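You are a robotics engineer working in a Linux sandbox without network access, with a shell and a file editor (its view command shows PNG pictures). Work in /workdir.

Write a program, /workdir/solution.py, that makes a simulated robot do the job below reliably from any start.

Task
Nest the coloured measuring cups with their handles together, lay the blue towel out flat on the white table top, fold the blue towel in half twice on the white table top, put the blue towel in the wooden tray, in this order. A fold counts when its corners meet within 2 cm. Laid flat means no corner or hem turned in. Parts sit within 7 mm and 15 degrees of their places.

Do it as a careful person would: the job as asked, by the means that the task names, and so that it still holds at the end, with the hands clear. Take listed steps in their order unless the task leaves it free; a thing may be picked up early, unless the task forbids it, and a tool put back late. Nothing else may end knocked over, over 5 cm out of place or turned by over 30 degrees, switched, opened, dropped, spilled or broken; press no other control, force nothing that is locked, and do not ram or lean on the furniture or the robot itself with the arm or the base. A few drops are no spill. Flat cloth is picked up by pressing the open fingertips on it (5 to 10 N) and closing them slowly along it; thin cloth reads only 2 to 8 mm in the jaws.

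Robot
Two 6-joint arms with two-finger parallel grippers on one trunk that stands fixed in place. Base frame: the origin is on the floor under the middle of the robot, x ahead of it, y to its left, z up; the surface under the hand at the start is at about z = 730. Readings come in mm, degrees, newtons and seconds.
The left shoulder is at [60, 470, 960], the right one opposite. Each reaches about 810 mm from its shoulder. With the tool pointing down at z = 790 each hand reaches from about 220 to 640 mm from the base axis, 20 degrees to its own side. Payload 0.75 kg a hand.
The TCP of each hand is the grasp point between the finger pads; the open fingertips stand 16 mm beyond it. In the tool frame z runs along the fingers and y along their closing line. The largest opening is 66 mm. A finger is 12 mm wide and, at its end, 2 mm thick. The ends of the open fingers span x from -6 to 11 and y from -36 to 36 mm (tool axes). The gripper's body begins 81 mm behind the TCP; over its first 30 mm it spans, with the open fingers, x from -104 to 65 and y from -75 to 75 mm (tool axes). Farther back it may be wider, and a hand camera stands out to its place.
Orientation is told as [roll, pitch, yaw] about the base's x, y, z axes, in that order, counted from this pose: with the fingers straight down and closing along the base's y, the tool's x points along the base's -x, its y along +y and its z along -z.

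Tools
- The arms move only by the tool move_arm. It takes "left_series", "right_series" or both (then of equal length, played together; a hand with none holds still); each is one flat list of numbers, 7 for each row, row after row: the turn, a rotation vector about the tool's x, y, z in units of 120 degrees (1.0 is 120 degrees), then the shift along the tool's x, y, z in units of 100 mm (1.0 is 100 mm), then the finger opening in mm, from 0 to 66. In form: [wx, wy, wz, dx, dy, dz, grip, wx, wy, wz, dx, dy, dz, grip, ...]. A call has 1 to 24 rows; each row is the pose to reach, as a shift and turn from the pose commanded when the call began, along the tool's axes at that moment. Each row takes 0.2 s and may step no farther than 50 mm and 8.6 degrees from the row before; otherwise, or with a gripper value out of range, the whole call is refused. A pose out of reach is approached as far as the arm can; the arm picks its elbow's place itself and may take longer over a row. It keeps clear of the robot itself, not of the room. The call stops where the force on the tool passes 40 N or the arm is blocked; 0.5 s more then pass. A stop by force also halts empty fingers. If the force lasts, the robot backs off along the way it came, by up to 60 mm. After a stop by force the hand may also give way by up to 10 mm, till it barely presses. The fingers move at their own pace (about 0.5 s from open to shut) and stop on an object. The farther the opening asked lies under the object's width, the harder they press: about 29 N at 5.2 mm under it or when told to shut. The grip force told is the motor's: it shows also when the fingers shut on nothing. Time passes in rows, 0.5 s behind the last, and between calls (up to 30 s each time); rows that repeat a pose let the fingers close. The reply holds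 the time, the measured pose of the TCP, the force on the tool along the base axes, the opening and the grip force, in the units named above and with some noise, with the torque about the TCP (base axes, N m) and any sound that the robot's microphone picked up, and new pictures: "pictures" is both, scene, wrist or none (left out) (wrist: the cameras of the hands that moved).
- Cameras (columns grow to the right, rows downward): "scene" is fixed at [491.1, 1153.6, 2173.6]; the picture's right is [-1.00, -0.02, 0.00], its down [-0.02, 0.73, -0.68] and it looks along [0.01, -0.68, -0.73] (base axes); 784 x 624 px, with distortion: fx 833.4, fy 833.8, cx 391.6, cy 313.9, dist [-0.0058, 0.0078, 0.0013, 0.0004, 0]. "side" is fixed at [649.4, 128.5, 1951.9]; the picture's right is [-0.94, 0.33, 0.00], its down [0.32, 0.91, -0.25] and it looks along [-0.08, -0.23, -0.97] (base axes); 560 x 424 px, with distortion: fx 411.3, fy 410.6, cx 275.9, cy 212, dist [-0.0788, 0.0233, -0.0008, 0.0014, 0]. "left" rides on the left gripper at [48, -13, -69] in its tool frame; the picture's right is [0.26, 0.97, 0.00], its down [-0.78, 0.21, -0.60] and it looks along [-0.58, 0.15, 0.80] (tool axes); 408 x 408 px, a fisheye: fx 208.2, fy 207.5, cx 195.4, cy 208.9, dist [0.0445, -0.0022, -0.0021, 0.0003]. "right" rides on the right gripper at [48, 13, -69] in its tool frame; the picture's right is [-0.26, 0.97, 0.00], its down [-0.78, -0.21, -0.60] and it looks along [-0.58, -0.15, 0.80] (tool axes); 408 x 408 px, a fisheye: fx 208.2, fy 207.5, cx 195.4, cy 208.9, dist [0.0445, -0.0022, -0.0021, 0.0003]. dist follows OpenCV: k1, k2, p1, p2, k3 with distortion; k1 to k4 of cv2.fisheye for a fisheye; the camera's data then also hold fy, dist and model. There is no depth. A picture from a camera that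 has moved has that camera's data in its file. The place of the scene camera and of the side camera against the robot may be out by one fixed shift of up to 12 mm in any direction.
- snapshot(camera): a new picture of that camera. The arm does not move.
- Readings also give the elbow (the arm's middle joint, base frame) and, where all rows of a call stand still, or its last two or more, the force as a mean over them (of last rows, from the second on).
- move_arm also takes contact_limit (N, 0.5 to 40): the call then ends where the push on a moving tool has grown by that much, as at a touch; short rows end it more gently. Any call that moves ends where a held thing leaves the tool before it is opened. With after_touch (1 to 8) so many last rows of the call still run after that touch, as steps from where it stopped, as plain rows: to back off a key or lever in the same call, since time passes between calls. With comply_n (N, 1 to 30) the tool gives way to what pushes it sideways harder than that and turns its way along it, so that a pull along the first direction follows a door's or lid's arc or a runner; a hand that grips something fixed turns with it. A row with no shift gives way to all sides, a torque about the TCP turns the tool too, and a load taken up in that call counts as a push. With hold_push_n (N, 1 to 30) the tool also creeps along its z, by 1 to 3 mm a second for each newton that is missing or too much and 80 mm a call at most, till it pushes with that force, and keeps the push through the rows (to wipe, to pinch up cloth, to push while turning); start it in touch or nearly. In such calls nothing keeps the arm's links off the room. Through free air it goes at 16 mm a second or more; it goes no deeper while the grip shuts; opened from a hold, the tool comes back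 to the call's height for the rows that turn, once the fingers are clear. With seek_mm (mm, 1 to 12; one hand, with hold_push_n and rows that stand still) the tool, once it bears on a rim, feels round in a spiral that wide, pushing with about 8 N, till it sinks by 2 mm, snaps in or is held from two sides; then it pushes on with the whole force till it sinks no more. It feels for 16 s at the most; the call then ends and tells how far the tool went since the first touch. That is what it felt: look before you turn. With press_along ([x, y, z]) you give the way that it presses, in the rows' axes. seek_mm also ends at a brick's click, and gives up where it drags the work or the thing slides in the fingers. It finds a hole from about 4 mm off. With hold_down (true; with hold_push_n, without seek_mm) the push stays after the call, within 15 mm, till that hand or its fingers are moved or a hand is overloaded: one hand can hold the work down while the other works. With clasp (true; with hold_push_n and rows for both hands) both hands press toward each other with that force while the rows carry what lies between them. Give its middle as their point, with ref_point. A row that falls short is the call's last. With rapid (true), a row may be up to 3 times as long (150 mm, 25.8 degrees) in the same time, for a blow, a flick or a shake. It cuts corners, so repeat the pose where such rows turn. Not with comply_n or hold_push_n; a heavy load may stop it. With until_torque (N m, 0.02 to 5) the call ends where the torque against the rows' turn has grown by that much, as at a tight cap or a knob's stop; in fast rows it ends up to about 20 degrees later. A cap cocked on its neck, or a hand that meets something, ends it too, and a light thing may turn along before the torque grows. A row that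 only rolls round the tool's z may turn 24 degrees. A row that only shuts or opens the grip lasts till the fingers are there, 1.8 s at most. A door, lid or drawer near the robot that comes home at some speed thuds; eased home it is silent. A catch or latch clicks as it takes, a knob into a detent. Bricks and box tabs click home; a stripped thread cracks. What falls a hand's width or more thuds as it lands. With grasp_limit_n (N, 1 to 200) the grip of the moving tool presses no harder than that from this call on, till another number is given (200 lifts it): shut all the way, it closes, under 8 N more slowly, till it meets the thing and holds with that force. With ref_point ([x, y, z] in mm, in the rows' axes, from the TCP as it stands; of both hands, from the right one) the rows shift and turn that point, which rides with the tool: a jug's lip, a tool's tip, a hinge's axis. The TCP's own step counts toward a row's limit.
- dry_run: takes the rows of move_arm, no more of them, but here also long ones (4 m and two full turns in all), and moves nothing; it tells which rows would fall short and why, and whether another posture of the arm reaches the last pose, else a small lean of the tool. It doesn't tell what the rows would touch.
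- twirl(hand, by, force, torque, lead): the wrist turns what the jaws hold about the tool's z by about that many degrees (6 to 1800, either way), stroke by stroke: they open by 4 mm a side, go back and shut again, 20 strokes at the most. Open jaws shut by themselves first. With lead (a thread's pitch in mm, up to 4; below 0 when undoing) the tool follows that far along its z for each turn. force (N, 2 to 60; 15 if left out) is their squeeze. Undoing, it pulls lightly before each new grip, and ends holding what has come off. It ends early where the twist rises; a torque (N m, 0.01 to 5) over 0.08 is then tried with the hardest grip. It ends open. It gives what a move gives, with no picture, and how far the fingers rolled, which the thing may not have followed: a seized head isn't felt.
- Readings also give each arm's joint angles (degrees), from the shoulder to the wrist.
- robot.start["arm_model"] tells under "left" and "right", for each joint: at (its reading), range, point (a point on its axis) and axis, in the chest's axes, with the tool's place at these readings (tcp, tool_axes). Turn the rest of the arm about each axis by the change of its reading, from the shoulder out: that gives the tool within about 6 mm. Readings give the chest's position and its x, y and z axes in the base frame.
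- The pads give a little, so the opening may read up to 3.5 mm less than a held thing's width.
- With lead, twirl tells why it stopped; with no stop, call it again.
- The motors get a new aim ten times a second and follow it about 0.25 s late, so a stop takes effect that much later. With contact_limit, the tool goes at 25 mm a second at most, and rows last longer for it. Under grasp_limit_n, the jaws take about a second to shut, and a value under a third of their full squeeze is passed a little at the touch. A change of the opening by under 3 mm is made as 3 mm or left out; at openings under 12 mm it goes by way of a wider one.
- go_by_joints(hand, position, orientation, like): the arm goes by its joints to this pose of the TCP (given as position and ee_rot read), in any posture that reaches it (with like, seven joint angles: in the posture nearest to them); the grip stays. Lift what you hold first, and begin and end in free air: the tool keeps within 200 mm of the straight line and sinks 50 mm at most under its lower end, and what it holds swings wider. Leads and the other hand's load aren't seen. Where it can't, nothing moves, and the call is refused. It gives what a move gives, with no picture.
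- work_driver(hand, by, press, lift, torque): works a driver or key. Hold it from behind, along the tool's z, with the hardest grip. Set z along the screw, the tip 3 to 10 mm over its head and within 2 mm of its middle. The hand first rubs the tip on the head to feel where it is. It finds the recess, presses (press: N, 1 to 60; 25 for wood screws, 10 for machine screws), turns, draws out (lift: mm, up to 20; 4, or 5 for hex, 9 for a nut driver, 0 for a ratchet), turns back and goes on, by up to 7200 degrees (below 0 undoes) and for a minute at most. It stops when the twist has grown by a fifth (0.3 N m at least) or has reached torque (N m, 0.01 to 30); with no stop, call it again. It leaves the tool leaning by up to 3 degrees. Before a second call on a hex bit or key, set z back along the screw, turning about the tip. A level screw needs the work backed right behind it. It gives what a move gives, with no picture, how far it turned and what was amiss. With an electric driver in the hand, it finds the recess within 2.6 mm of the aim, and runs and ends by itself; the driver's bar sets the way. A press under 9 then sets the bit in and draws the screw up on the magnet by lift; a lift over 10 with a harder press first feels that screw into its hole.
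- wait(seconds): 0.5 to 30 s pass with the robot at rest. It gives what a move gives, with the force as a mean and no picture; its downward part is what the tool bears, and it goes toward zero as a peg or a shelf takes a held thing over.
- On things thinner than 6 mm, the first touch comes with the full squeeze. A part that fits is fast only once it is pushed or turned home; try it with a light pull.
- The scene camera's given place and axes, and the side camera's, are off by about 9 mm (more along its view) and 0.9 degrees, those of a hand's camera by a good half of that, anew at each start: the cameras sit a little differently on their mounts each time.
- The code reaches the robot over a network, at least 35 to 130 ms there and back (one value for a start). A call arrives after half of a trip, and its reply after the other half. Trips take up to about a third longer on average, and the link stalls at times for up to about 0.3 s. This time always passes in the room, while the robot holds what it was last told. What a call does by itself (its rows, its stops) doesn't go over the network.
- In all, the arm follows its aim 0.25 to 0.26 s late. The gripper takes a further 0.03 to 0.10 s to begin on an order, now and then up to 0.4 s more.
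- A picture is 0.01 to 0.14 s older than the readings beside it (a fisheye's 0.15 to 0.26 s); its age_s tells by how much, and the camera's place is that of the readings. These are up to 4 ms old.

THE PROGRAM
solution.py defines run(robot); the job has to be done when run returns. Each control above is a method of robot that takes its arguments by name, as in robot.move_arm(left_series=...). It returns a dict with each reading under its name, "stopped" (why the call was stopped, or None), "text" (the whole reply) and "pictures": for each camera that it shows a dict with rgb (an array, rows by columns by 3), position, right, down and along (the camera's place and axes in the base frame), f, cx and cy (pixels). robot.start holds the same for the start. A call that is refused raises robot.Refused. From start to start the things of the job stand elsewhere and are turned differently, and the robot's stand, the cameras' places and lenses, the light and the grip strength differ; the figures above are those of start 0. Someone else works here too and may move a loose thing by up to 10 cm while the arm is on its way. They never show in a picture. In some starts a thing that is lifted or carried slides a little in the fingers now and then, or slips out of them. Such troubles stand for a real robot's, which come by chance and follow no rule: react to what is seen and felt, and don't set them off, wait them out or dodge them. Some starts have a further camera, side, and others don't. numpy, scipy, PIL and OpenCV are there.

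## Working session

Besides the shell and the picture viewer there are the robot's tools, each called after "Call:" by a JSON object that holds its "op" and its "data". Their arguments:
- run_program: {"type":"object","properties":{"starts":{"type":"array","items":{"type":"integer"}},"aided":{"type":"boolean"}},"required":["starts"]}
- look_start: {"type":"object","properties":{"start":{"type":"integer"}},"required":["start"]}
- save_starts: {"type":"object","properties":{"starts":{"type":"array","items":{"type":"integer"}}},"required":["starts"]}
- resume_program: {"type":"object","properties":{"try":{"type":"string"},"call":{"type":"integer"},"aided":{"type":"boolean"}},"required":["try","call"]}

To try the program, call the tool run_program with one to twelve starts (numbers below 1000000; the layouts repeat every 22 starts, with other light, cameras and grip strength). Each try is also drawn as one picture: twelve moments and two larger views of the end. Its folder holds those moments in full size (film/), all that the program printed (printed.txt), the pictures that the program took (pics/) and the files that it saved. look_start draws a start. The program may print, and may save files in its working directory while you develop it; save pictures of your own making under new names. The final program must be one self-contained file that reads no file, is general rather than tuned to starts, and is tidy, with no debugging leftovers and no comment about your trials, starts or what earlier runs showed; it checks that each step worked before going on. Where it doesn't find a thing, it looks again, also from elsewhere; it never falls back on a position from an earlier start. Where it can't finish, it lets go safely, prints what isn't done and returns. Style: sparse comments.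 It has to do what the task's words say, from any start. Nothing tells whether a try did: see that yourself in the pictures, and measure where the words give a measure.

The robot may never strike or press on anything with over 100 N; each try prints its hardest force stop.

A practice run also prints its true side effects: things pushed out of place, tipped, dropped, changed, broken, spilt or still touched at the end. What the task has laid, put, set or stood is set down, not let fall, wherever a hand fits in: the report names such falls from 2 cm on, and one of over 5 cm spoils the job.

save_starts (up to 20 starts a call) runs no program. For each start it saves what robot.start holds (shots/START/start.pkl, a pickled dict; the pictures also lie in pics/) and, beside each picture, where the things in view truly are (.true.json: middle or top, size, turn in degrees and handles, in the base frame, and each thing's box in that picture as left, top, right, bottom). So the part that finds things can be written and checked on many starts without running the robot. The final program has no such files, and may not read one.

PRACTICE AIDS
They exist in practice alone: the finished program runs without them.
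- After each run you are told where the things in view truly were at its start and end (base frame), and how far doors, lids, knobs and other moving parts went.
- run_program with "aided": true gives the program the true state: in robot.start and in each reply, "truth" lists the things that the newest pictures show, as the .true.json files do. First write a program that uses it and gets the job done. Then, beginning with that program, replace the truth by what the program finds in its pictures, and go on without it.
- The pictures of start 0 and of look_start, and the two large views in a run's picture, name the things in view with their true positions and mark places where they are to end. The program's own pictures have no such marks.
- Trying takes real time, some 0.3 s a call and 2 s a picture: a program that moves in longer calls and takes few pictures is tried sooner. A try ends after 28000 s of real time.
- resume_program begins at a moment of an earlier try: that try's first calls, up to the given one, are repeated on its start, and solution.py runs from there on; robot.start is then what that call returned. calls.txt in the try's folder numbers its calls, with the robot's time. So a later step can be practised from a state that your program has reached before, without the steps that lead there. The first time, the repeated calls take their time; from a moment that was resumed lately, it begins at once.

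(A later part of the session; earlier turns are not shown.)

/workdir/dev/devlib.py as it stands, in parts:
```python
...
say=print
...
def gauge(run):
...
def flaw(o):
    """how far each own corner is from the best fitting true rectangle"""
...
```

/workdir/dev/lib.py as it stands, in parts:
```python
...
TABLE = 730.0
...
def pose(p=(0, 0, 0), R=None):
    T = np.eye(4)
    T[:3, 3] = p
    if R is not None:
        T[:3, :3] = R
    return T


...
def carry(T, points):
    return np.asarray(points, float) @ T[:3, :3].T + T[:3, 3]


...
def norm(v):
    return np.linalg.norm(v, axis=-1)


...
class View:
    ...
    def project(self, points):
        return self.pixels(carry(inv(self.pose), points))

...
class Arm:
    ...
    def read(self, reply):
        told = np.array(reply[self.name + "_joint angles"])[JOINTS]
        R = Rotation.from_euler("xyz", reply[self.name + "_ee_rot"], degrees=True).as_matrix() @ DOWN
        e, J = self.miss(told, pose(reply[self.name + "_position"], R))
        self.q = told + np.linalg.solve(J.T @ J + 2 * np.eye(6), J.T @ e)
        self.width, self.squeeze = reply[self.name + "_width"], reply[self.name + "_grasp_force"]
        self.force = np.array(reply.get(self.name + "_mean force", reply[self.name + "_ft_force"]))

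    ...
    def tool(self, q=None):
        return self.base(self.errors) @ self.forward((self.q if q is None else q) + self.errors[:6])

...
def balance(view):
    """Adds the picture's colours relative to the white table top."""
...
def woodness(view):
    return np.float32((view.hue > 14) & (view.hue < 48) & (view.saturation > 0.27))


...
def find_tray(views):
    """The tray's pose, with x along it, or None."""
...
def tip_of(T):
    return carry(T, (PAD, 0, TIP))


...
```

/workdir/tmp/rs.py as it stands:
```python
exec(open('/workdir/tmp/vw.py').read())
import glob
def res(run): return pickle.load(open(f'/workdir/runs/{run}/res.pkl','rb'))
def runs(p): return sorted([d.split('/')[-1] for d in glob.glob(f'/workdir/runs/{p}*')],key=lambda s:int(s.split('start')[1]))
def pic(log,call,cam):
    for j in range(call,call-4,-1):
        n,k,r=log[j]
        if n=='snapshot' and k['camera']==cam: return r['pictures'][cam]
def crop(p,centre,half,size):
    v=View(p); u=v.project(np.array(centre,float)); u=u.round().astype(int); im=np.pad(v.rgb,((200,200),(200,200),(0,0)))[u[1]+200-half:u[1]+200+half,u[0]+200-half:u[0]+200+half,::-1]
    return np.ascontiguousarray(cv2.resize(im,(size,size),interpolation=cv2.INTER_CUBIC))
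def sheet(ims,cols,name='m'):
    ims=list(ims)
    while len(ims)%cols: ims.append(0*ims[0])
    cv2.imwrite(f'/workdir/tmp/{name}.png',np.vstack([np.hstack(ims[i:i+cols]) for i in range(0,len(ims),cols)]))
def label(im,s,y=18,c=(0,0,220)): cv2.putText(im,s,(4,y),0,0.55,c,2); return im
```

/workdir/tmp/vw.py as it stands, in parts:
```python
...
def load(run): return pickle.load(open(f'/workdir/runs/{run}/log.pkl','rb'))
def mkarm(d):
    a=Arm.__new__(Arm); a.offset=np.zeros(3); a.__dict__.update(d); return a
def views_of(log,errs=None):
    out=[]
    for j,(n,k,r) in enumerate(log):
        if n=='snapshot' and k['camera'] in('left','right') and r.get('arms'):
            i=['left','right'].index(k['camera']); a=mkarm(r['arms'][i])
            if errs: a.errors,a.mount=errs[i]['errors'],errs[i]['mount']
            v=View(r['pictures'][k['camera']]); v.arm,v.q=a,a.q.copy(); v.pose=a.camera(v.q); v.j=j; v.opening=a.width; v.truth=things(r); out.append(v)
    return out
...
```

View /workdir/tmp/m.png

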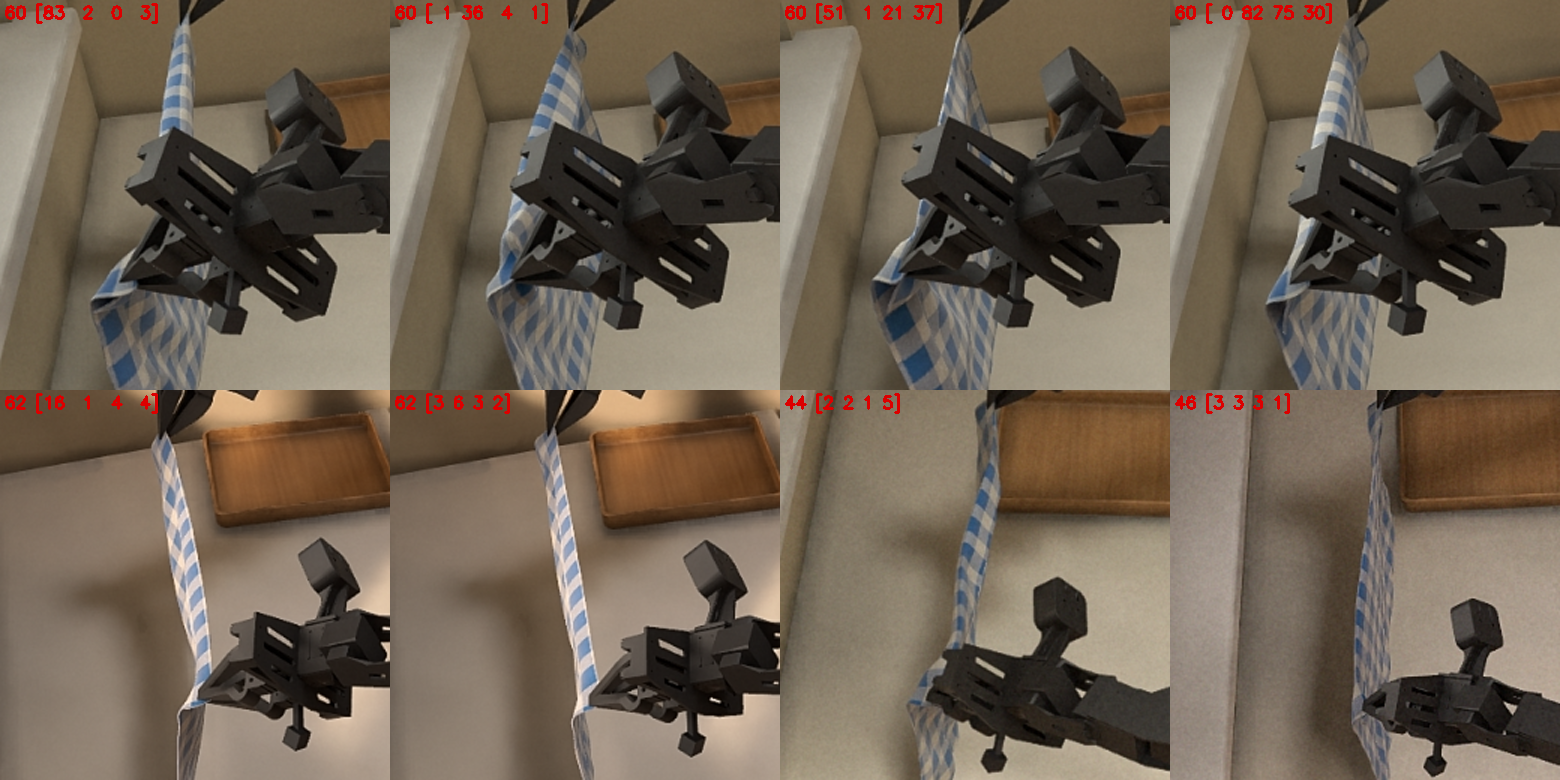

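```bash
cd /workdir && cat > tmp/a.py <<'EOF'
exec(open('/workdir/tmp/rs.py').read())
for r in runs('054'):
    R=res(r); G=gauge(r); I=[i for i,x in enumerate(R) if x['label']=='scan' and x['used']=='F']
    if not I: continue
    log=load(r)
    for i in I:
        H=[y for y in R[:i] if y['label']=='hanging'][-1]; S=[y for y in R[:i] if y['label']=='scan'][-1]; P=[y for y in R[:i] if y['label']=='pinch'][-1]
        if not(H['o'] and S['truth']): continue
        c=carry(G,H['o']['own_corners']); ks=np.argsort(-c[:,2])[:2]; ks=ks[np.argsort(-c[ks,1])]; c0=carry(G,S['truth']['own_corners'])[ks]
        k=P['call']-1
        while not(log[k][0]=='move_arm' and 'grasp_limit_n' not in log[k][1]): k-=1
        out=[]
        for h in (0,1):
            a=mkarm(log[k][2]['arms'][h]); a.read(log[k][2]); T=a.tool(); y=T[:3,1]*np.sign(T[0,1]); n=('left','right')[h]
            b=mkarm(log[k+1][2]['arms'][h]); b.read(log[k+1][2]); U=b.tool(); yb=U[:3,1]*np.sign(U[0,1])
            out.append(f"margin {(tip_of(T)-c0[h])@y-25:4.0f} side {(tip_of(T)-c0[h])[1]:4.0f} flap {norm((c[ks[h]]-H['tips'][h])[[0,2]]):3.0f} roll {math.degrees(math.asin(y[2])):4.1f} {math.degrees(math.asin(yb[2])):4.1f} dx {(tip_of(U)-tip_of(T))@y:4.1f} z {tip_of(U)[2]-TABLE:3.1f} fz {log[k+1][2][n+'_ft_force'][2]-log[k][2][n+'_ft_force'][2]:3.0f} |")
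        say(r[9:],f"{str(flaw(R[i]['truth'])):18}",*out)
EOF
python3 tmp/a.py | grep -v flaws
```

```text
44 [2 2 1 5]          margin    7 side  -19 flap  22 roll -0.3 -0.1 dx  1.6 z 2.8 fz   5 | margin    4 side   14 flap  26 roll  0.4  0.4 dx  0.4 z 2.8 fz   7 |
45 [ 2  4  1 32]      margin   12 side  -12 flap  25 roll  0.6  0.7 dx -0.6 z 2.9 fz   8 | margin   13 side   21 flap  23 roll  0.3  1.1 dx  4.6 z 3.9 fz   4 |
45 [6 4 1 2]          margin    9 side  -12 flap  24 roll  0.2  0.3 dx -0.4 z 2.9 fz   8 | margin   10 side   11 flap  22 roll  0.3  0.7 dx -0.2 z 3.9 fz  11 |
46 [3 3 3 1]          margin   -3 side   -1 flap  22 roll  1.2  0.7 dx -3.5 z 1.7 fz   3 | margin    8 side   19 flap  23 roll  0.2  0.4 dx  1.1 z 2.4 fz   0 |
53 [185   0 394   0]  margin    7 side   -6 flap  26 roll  0.2  0.6 dx  2.2 z 2.7 fz   8 | margin    7 side    3 flap  24 roll  0.1  0.5 dx  1.1 z 4.0 fz   5 |
53 [  6  25   1 149]  margin   13 side   12 flap  22 roll -0.1 -0.1 dx  1.3 z 2.7 fz   6 | margin  -57 side   34 flap  34 roll  0.1 -0.1 dx  1.3 z 4.5 fz   6 |
53 [5 1 2 8]          margin   11 side  -15 flap  24 roll -0.4 -0.2 dx  1.1 z 2.2 fz   7 | margin    8 side   -1 flap  26 roll  0.2  0.2 dx  0.7 z 5.1 fz   8 |
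54 [1 6 4 1]          margin    8 side  -18 flap  27 roll -0.2  0.0 dx  0.7 z 2.5 fz   7 | margin    8 side   11 flap  26 roll  0.4  0.4 dx -0.1 z 3.9 fz   7 |
57 [ 0  3  2 19]      margin   11 side  -15 flap  27 roll -0.0  0.3 dx -0.8 z 2.9 fz  10 | margin   14 side   14 flap  24 roll  0.5  0.9 dx  2.0 z 3.5 fz   0 |
57 [ 1  5  3 21]      margin   10 side  -12 flap  26 roll  0.3  0.4 dx  0.1 z 2.7 fz   8 | margin    9 side   17 flap  23 roll  0.3  0.4 dx -0.6 z 3.4 fz   9 |
58 [0 3 6 2]          margin    3 side  -14 flap  26 roll  0.3  0.4 dx  0.1 z 2.9 fz  -2 | margin    1 side   16 flap   7 roll  0.6  0.7 dx  0.9 z 2.8 fz   3 |
60 [83  2  0  3]      margin  -14 side  -16 flap  31 roll -0.6 -0.6 dx -0.3 z 3.4 fz   8 | margin   10 side    9 flap  21 roll  0.3 -0.1 dx -1.7 z 2.4 fz   7 |
60 [ 1 36  4  1]      margin  -18 side  -13 flap  23 roll -0.4 -0.2 dx  0.3 z 3.0 fz  -4 | margin   -6 side   17 flap  37 roll  0.8  0.7 dx -0.6 z 3.1 fz  -3 |
60 [51  1 21 37]      margin  -15 side  -15 flap  29 roll -0.1 -0.1 dx -0.5 z 3.6 fz   2 | margin  -14 side   10 flap  39 roll  0.4  0.4 dx  0.2 z 3.1 fz   2 |
60 [ 0 82 75 30]      margin  -11 side  -18 flap  34 roll -0.0  0.1 dx  0.4 z 3.2 fz  13 | margin   -2 side   10 flap  55 roll  0.5  0.2 dx -2.9 z 2.4 fz  17 |
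61 [2 1 2 7]          margin    6 side  -10 flap  23 roll  0.1  0.1 dx -0.3 z 1.9 fz  11 | margin   11 side   17 flap  26 roll  0.9  1.1 dx -0.9 z 3.4 fz   8 |
61 [ 66 325   3   2]  margin   -7 side  -18 flap  38 roll  0.3 -0.2 dx -2.9 z 3.8 fz   0 | margin    2 side -188 flap  11 roll  0.4  0.6 dx -1.0 z 3.5 fz  -4 |
62 [16  1  4  4]      margin   10 side  -11 flap  23 roll  0.1  0.3 dx  0.2 z 2.8 fz   7 | margin   14 side   22 flap   7 roll  1.0  1.1 dx  0.8 z 4.5 fz  -0 |
62 [3 6 3 2]          margin  -11 side    7 flap  18 roll  0.3  0.3 dx -0.3 z 3.0 fz   5 | margin    6 side   20 flap  24 roll  0.7  1.0 dx -0.0 z 4.4 fz   1 |
63 [116  53   0   1]  margin  -37 side    4 flap   1 roll -0.5 -0.2 dx  2.8 z 4.3 fz   5 | margin   -2 side    6 flap  83 roll  0.2 -0.2 dx -2.9 z 3.2 fz   8 |
63 [7 4 2 2]          margin    2 side   -8 flap  21 roll -0.9 -0.8 dx  0.3 z 2.3 fz   8 | margin    8 side   18 flap  25 roll  0.5  0.7 dx  1.1 z 3.6 fz   4 |
```

```bash
cd /workdir && cat > tmp/a.py <<'EOF'
exec(open('/workdir/tmp/rs.py').read())
ims=[]
r='054_start60'; R=res(r); G=gauge(r); log=load(r); VV=views_of(log); S=[x for x in R if x['label']=='scan' and x['used']=='rough']
for s in S[:4]:
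    V=[v for v in VV if v.j<=s['call']][-4:]; c=carry(G,s['truth']['own_corners']); say(c.round().tolist(),s['truth']['top_z'])
    P=[y for y in R if y['call']>s['call'] and y['label']=='pinch'][0]
    for v,k in ((V[0],0),(V[1],1)):
        u=v.project(c[k]); im=np.pad(v.rgb,((60,60),(60,60),(0,0)))[int(u[1]):int(u[1])+120,int(u[0]):int(u[0])+120,::-1]; im=np.ascontiguousarray(cv2.resize(im,(380,380),interpolation=cv2.INTER_CUBIC)); cv2.circle(im,(190,190),5,(255,0,255),2); ims.append(label(im,f"{s['t']:.0f} corner {k}"))
sheet(ims,4)
EOF
python3 tmp/a.py | grep -v flaws
```

```text
[[418.0, 125.0, 731.0], [328.0, -289.0, 732.0], [541.0, -296.0, 733.0], [527.0, 81.0, 742.0]] 773.0
[[345.0, 97.0, 731.0], [345.0, -338.0, 731.0], [554.0, -335.0, 731.0], [581.0, 83.0, 731.0]] 750.0
[[358.0, 107.0, 731.0], [348.0, -329.0, 731.0], [561.0, -334.0, 731.0], [567.0, 86.0, 731.0]] 767.0
[[351.0, 103.0, 731.0], [347.0, -330.0, 731.0], [551.0, -331.0, 731.0], [564.0, 92.0, 731.0]] 763.0
```

View /workdir/tmp/m.png

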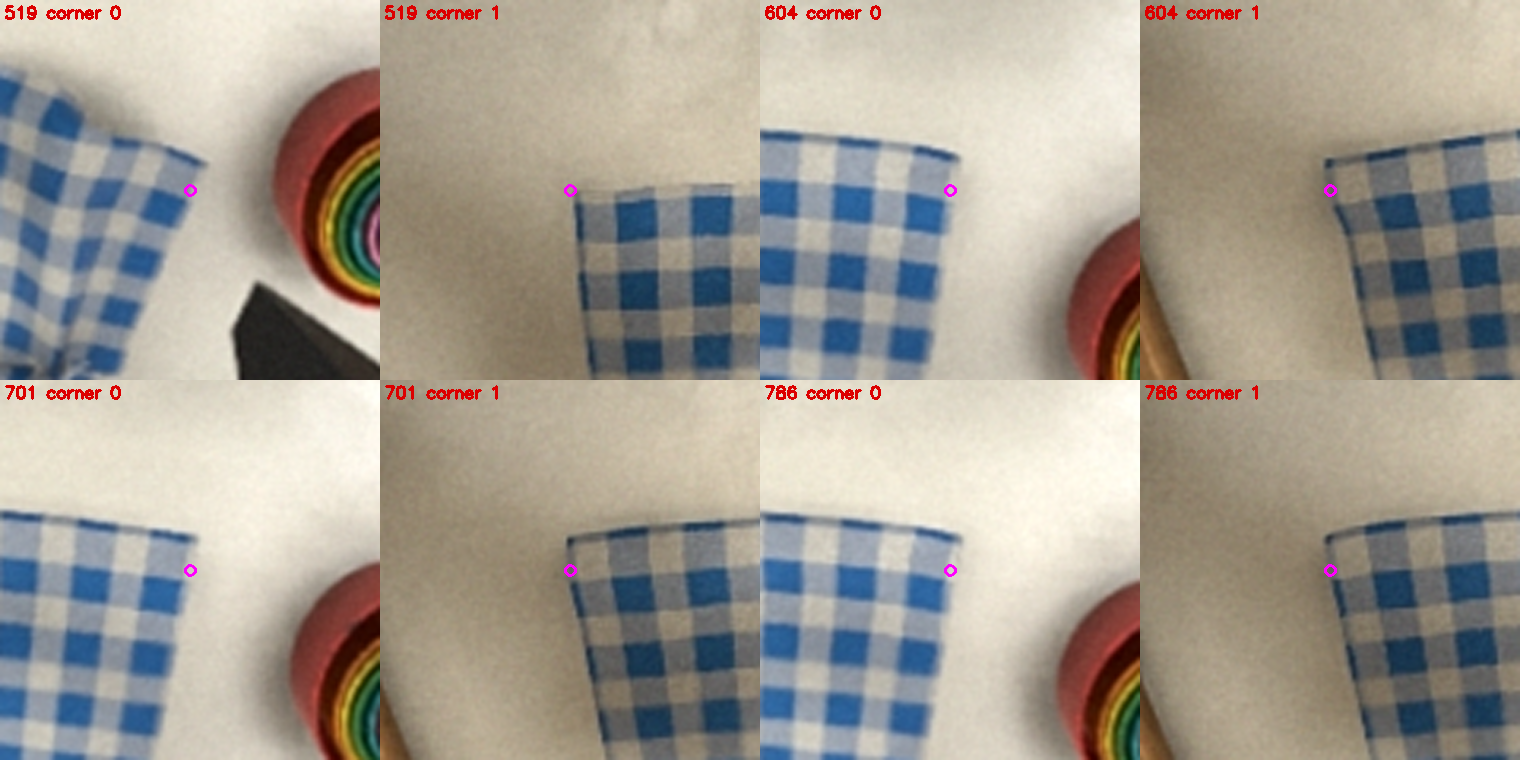

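```bash
cd /workdir && grep -n -A14 -E '^def (hand_pose|strain|reach_for|park|go)\(' src/p*.py | cut -d- -f3- | grep -v '^\s*$' | head -70; cat > tmp/a.py <<'EOF'
exec(open('/workdir/tmp/rs.py').read())
ims=[]
import io,contextlib
for r in runs('054'):
    R=res(r); log=load(r); VV=views_of(log); s=R[0]
    V=[v for v in VV if v.j<=s['call']]; k=next(i for i in range(len(V)-1,0,-1) if V[i].arm.name=='right' and V[i].pose[1,3]<-400 and (V[i-1].pose[1,3]>-300 or s['call']-V[i-1].j>60)); v=balance(V[k]) 
    ims.append(label(np.ascontiguousarray(cv2.resize(np.uint8((v.image[...,::-1]*190).clip(0,255)),(255,255))),r[9:])); ims.append(cv2.resize(np.uint8(np.dstack([woodness(v)*255,(v.hue*4).clip(0,255),v.saturation*255])),(255,255)))
    find_tray([v])
sheet(ims,6)
EOF
python3 tmp/a.py | tr '\n' ' '
```

```text
src/p1_geom.py:93:def hand_pose(p, yaw, lean=0.0, toward=None):
    """Fingers down, camera looking toward yaw; the fingertips lean toward the given bearing."""
    axis = heading((yaw if toward is None else toward) - 90)
    return pose(p, turn(axis * lean) @ turn(UP * yaw) @ DOWN)
def sample(image, uv):
    uv = np.asarray(uv, np.float32)
    return cv2.remap(image, uv[..., 0], uv[..., 1], cv2.INTER_LINEAR)
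class View:
    """A picture with its lens and the pose of its camera."""
    def __init__(self, picture):
src/p4_cups.py:17:def reach_for(arm, target):
    return arm.solve(target, arm.seed(target))
src/p4_cups.py:21:def go(rig, arm, target):
    q = arm.solve(target)
    if q is None or np.abs(q - arm.goal).max() > 60:
        q = reach_for(arm, target)
    if q is None:
        raise Trouble(f"the {arm.name} hand cannot reach {target[:3, 3].round()}")
    rig.travel({arm: q})
src/p4_cups.py:30:def park(rig, *arms):
    rig.travel({arm: reach_for(arm, hand_pose(*PARK[arm.name])) for arm in arms})
src/p4_cups.py:34:def strain(arm, T):
    """Distance from the shoulder to the wrist."""
    return norm(T[..., :3, 3] - 200 * T[..., :3, 2] - arm.shoulder)
class Pinch:
    """A way to hold a cup by its wall: where on the rim, with the cup on which side, and how much the hand leans."""
    def __init__(self, cup, azimuth, side, lean):
        self.lean, self.spot = lean, (azimuth, side)
        self.handle_hidden = abs(side * (azimuth - 180) + 70)
        wall = heading(azimuth) * (cup.radius - WALL / 2) + UP * (cup.height - BITE)
        self.hand = hand_pose(wall, azimuth + 90 * side, lean) @ pose((-PAD, 0, -TIP))
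        self.outer_finger = heading(azimuth) * (cup.radius + 10)
        back, inward = -heading(azimuth + 90 * side), -heading(azimuth)
   tray 0.76 (array([ 554., -504.]), -3)    tray 0.67 (array([ 496., -442.]), 9)    tray 0.7 (array([ 516., -462.]), -3)    tray 0.67 (array([ 546., -514.]), -3)    tray 0.62 None    tray 0.76 (array([ 466., -546.]), -6)    tray 0.79 (array([ 452., -552.]), 0)    tray 0.62 None    tray 0.72 (array([ 464., -560.]), 3)    tray 0.76 (array([ 532., -512.]), 9)    tray 0.62 None    tray 0.62 None 
```

View /workdir/tmp/m.png

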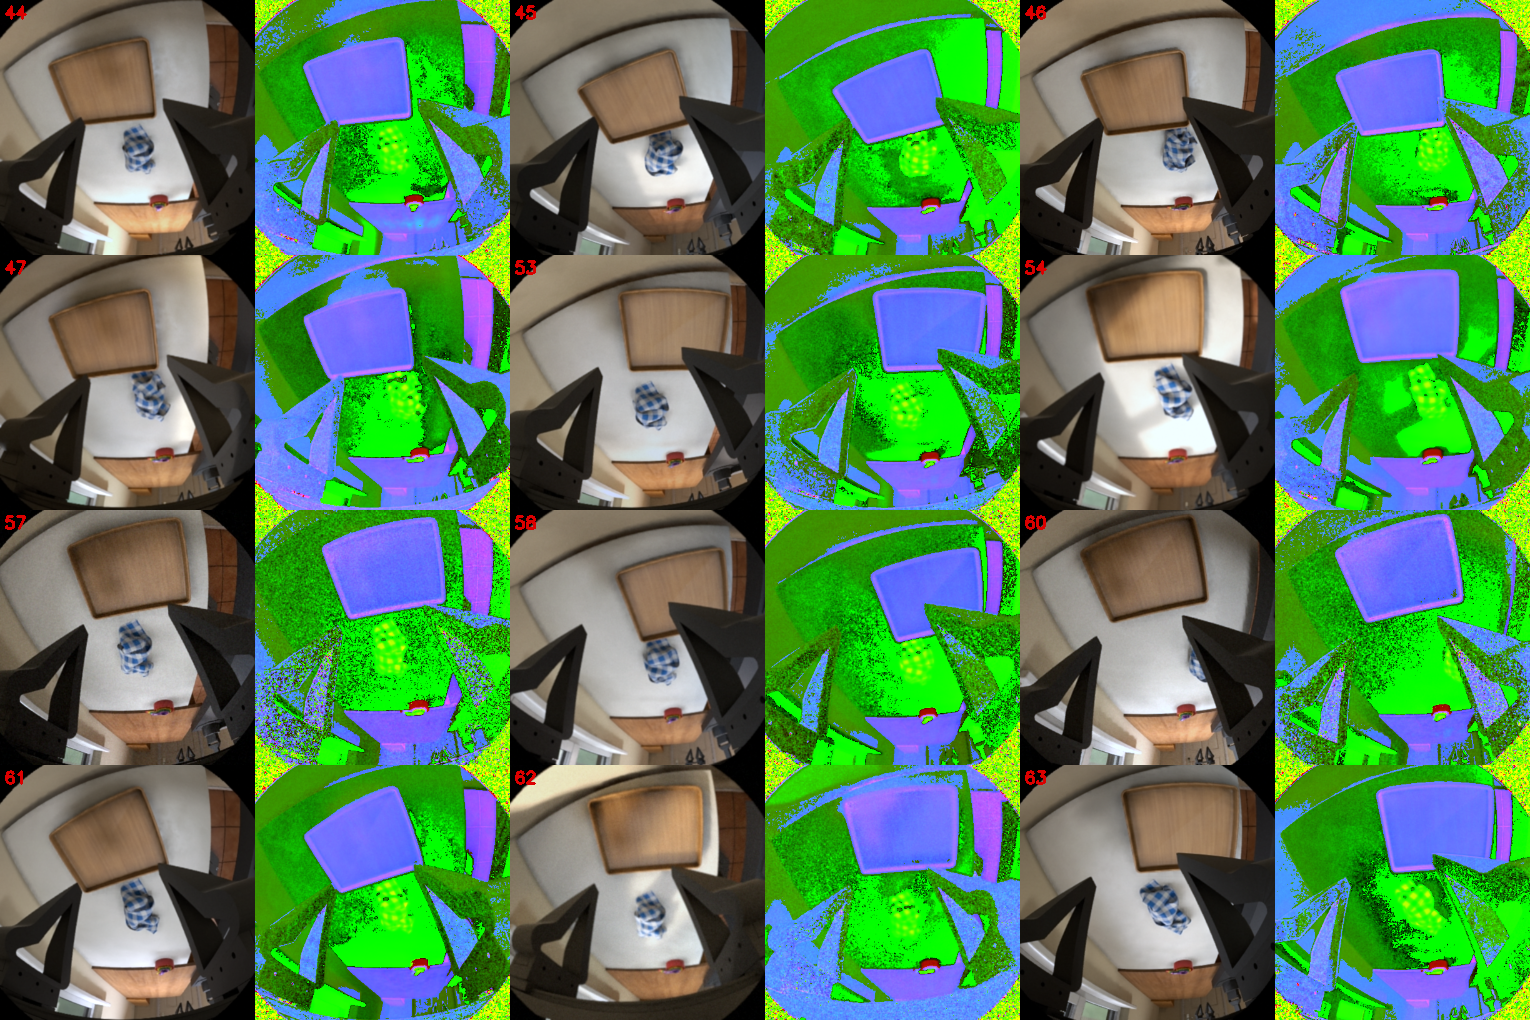

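```bash
cd /workdir && wc -l src/*.py dev/devlib.py dev/e2.py && cat src/p6_hands.py
```

```text
   152 src/p1_geom.py
   262 src/p2_arm.py
   349 src/p3_sight.py
   413 src/p4_cups.py
   214 src/p5_cloth.py
   123 src/p6_hands.py
   523 src/p7_towel.py
    25 src/p9_run.py
   114 dev/devlib.py
    54 dev/e2.py
  2229 total


# ---------------------------------------------------------------- handling cloth

PINCH = 50.0
NIP = 7.5
PRESS = 5.0


def fingertips(point, yaw, lean=0.0, toward=None):
    """The tool's pose that has the ends of its fingers at point."""
    return hand_pose(point + UP * 6 * abs(math.sin(math.radians(lean))), yaw, lean, toward) @ pose((-PAD, 0, -TIP))


def tip_of(T):
    return carry(T, (PAD, 0, TIP))


def yaw_at(arm, T):
    """The hand's yaw, counted the way its wrist has turned to it."""
    azimuth = bearing(T[:3, 3] - arm.shoulder)
    return azimuth + wrap(bearing(T[:3, 1]) - 90 - azimuth)


def tilted(T, angle, toward):
    """Turns the tool about its fingertips so that they point more toward the given bearing."""
    return pose(tip_of(T), turn(angle * heading(toward - 90))) @ pose(-tip_of(T)) @ T


def outstretched(arm, T):
    """Leans the tool away from the shoulder as far as the reach demands."""
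    toward = bearing(tip_of(T) - arm.shoulder)
    for angle in range(max(0, int(tip_of(T)[2] - arm.shoulder[2]) // 6), 112, 2):
        if strain(arm, tilted(T, angle, toward)) < 563:
            break
    return tilted(T, angle, toward)


def scooping(pin, inward, opening):
    """One fingertip on the folded towel at pin, the other on the table outside its edge."""
    opening = max(opening, 6)
    roll = min(20, math.degrees(math.asin(min(1, 6 / opening))))
    between = -math.cos(math.radians(roll)) * heading(inward) + math.sin(math.radians(roll)) * UP
    return tilted(fingertips(pin + between * opening / 2, inward - 90), roll, inward)


def stroke(rig, paths, openings, push):
    """Presses the fingertips down while they slide through the poses and the openings."""
    aims, grips, closing = {}, {}, openings[-1] < openings[0]
    for arm, path in paths.items():
        goals = [arm.goal]
        for T in path:
            goals.append(arm.solve(T, goals[-1]))
            if goals[-1] is None:
                raise Trouble(f"the {arm.name} hand cannot reach {T[:3, 3].round()}")
        aims[arm] = arm.aims(goals[:1], push / 2) + arm.aims(goals[:1] * 2 + goals[1:], push)
        grips[arm] = np.r_[[arm.grip] * 3, openings]
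    rig.send(aims, grips, landed=True, grasp_limit_n=200 if closing else NIP)


def nip(rig, arms):
    """Shuts the fingers on a ridge of cloth, gently so as not to snarl it."""
    rig.send({arm: [arm.aim] * 3 for arm in arms}, {arm: [0] * 3 for arm in arms}, landed=True, grasp_limit_n=NIP)


def steps(start, end):
    """Openings from start to end, in steps that the gripper makes properly."""
    return np.linspace(start, end, int(abs(end - start) / 4.9) + 1)[1:]


def rub(rig, arms, opening, push=PRESS, slide=0 * UP):
    """Opens or shuts the fingers along the cloth while the hands slide by the given amount."""
    openings = steps(arms[0].grip, opening)
    shares = np.arange(1, len(openings) + 1) / len(openings)
    stroke(rig, {arm: [shifted(arm.wanted(), slide * s) for s in shares] for arm in arms}, openings, push)


def hover(rig, poses, opening):
    for arm in poses:
        arm.grip = opening
    bring(rig, {arm: shifted(T, UP * 80) for arm, T in poses.items()})
    rig.follow({arm: [shifted(T, UP * h) for h in (55, 38)] for arm, T in poses.items()})


def alight(rig, poses):
    """Comes down from hovering until the fingertips just touch."""
    rig.lower(poses, [20, 10, 2], step=4.6)


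def bring(rig, poses):
    goals = {arm: reach_for(arm, T) for arm, T in poses.items()}
    if any(q is None for q in goals.values()):
        raise Trouble("a place is out of reach")
    rig.travel(goals)


def rise(rig, arms, height=70.0):
    rig.follow({arm: [shifted(arm.wanted(), UP * h) for h in (8, 25, height)] for arm in arms})


def sweep(rig, stations, step=20.0):
    """Takes the hands through a list of stations, each a pose per arm, and checks that they still hold."""
    rig.follow({arm: [station[arm] for station in stations] for arm in stations[0]}, step=step)
    if not all(arm.holds() for arm in stations[0]):
        raise Trouble("the towel slipped")


def tauten(rig, pair, width, limit, step):
    """Draws the hands apart until the cloth holds them back. pair gives their poses for a width."""
    while True:
        sweep(rig, [pair(width)], 30)
        span = norm(tip_of(rig.left.tool()) - tip_of(rig.right.tool()))
        print('      span', round(width), round(width - span, 1), rig.left.force[1], rig.right.force[1])  # DEBUG
        if width - span > 8 or width >= limit:
            return min(width, span + 5)
        width = min(width + step, limit)


def draping(hang, run):
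    """Distances and heights along which hanging cloth is laid so that its lower end trails all the time."""
    heights = np.array([1.13, 1.03, 0.97, 0.915, 0.75, 0.5, 0.26, 0.1]) * hang
    trailing = np.array([0, 0, 0.12, 0.2, 0.445, 0.725, 0.91, 0.98]) * hang
    return list(zip(trailing + np.array([0, 0.2, 0.4, 0.6, 0.7, 0.8, 0.9, 0.95]) * (run - hang), heights))
```

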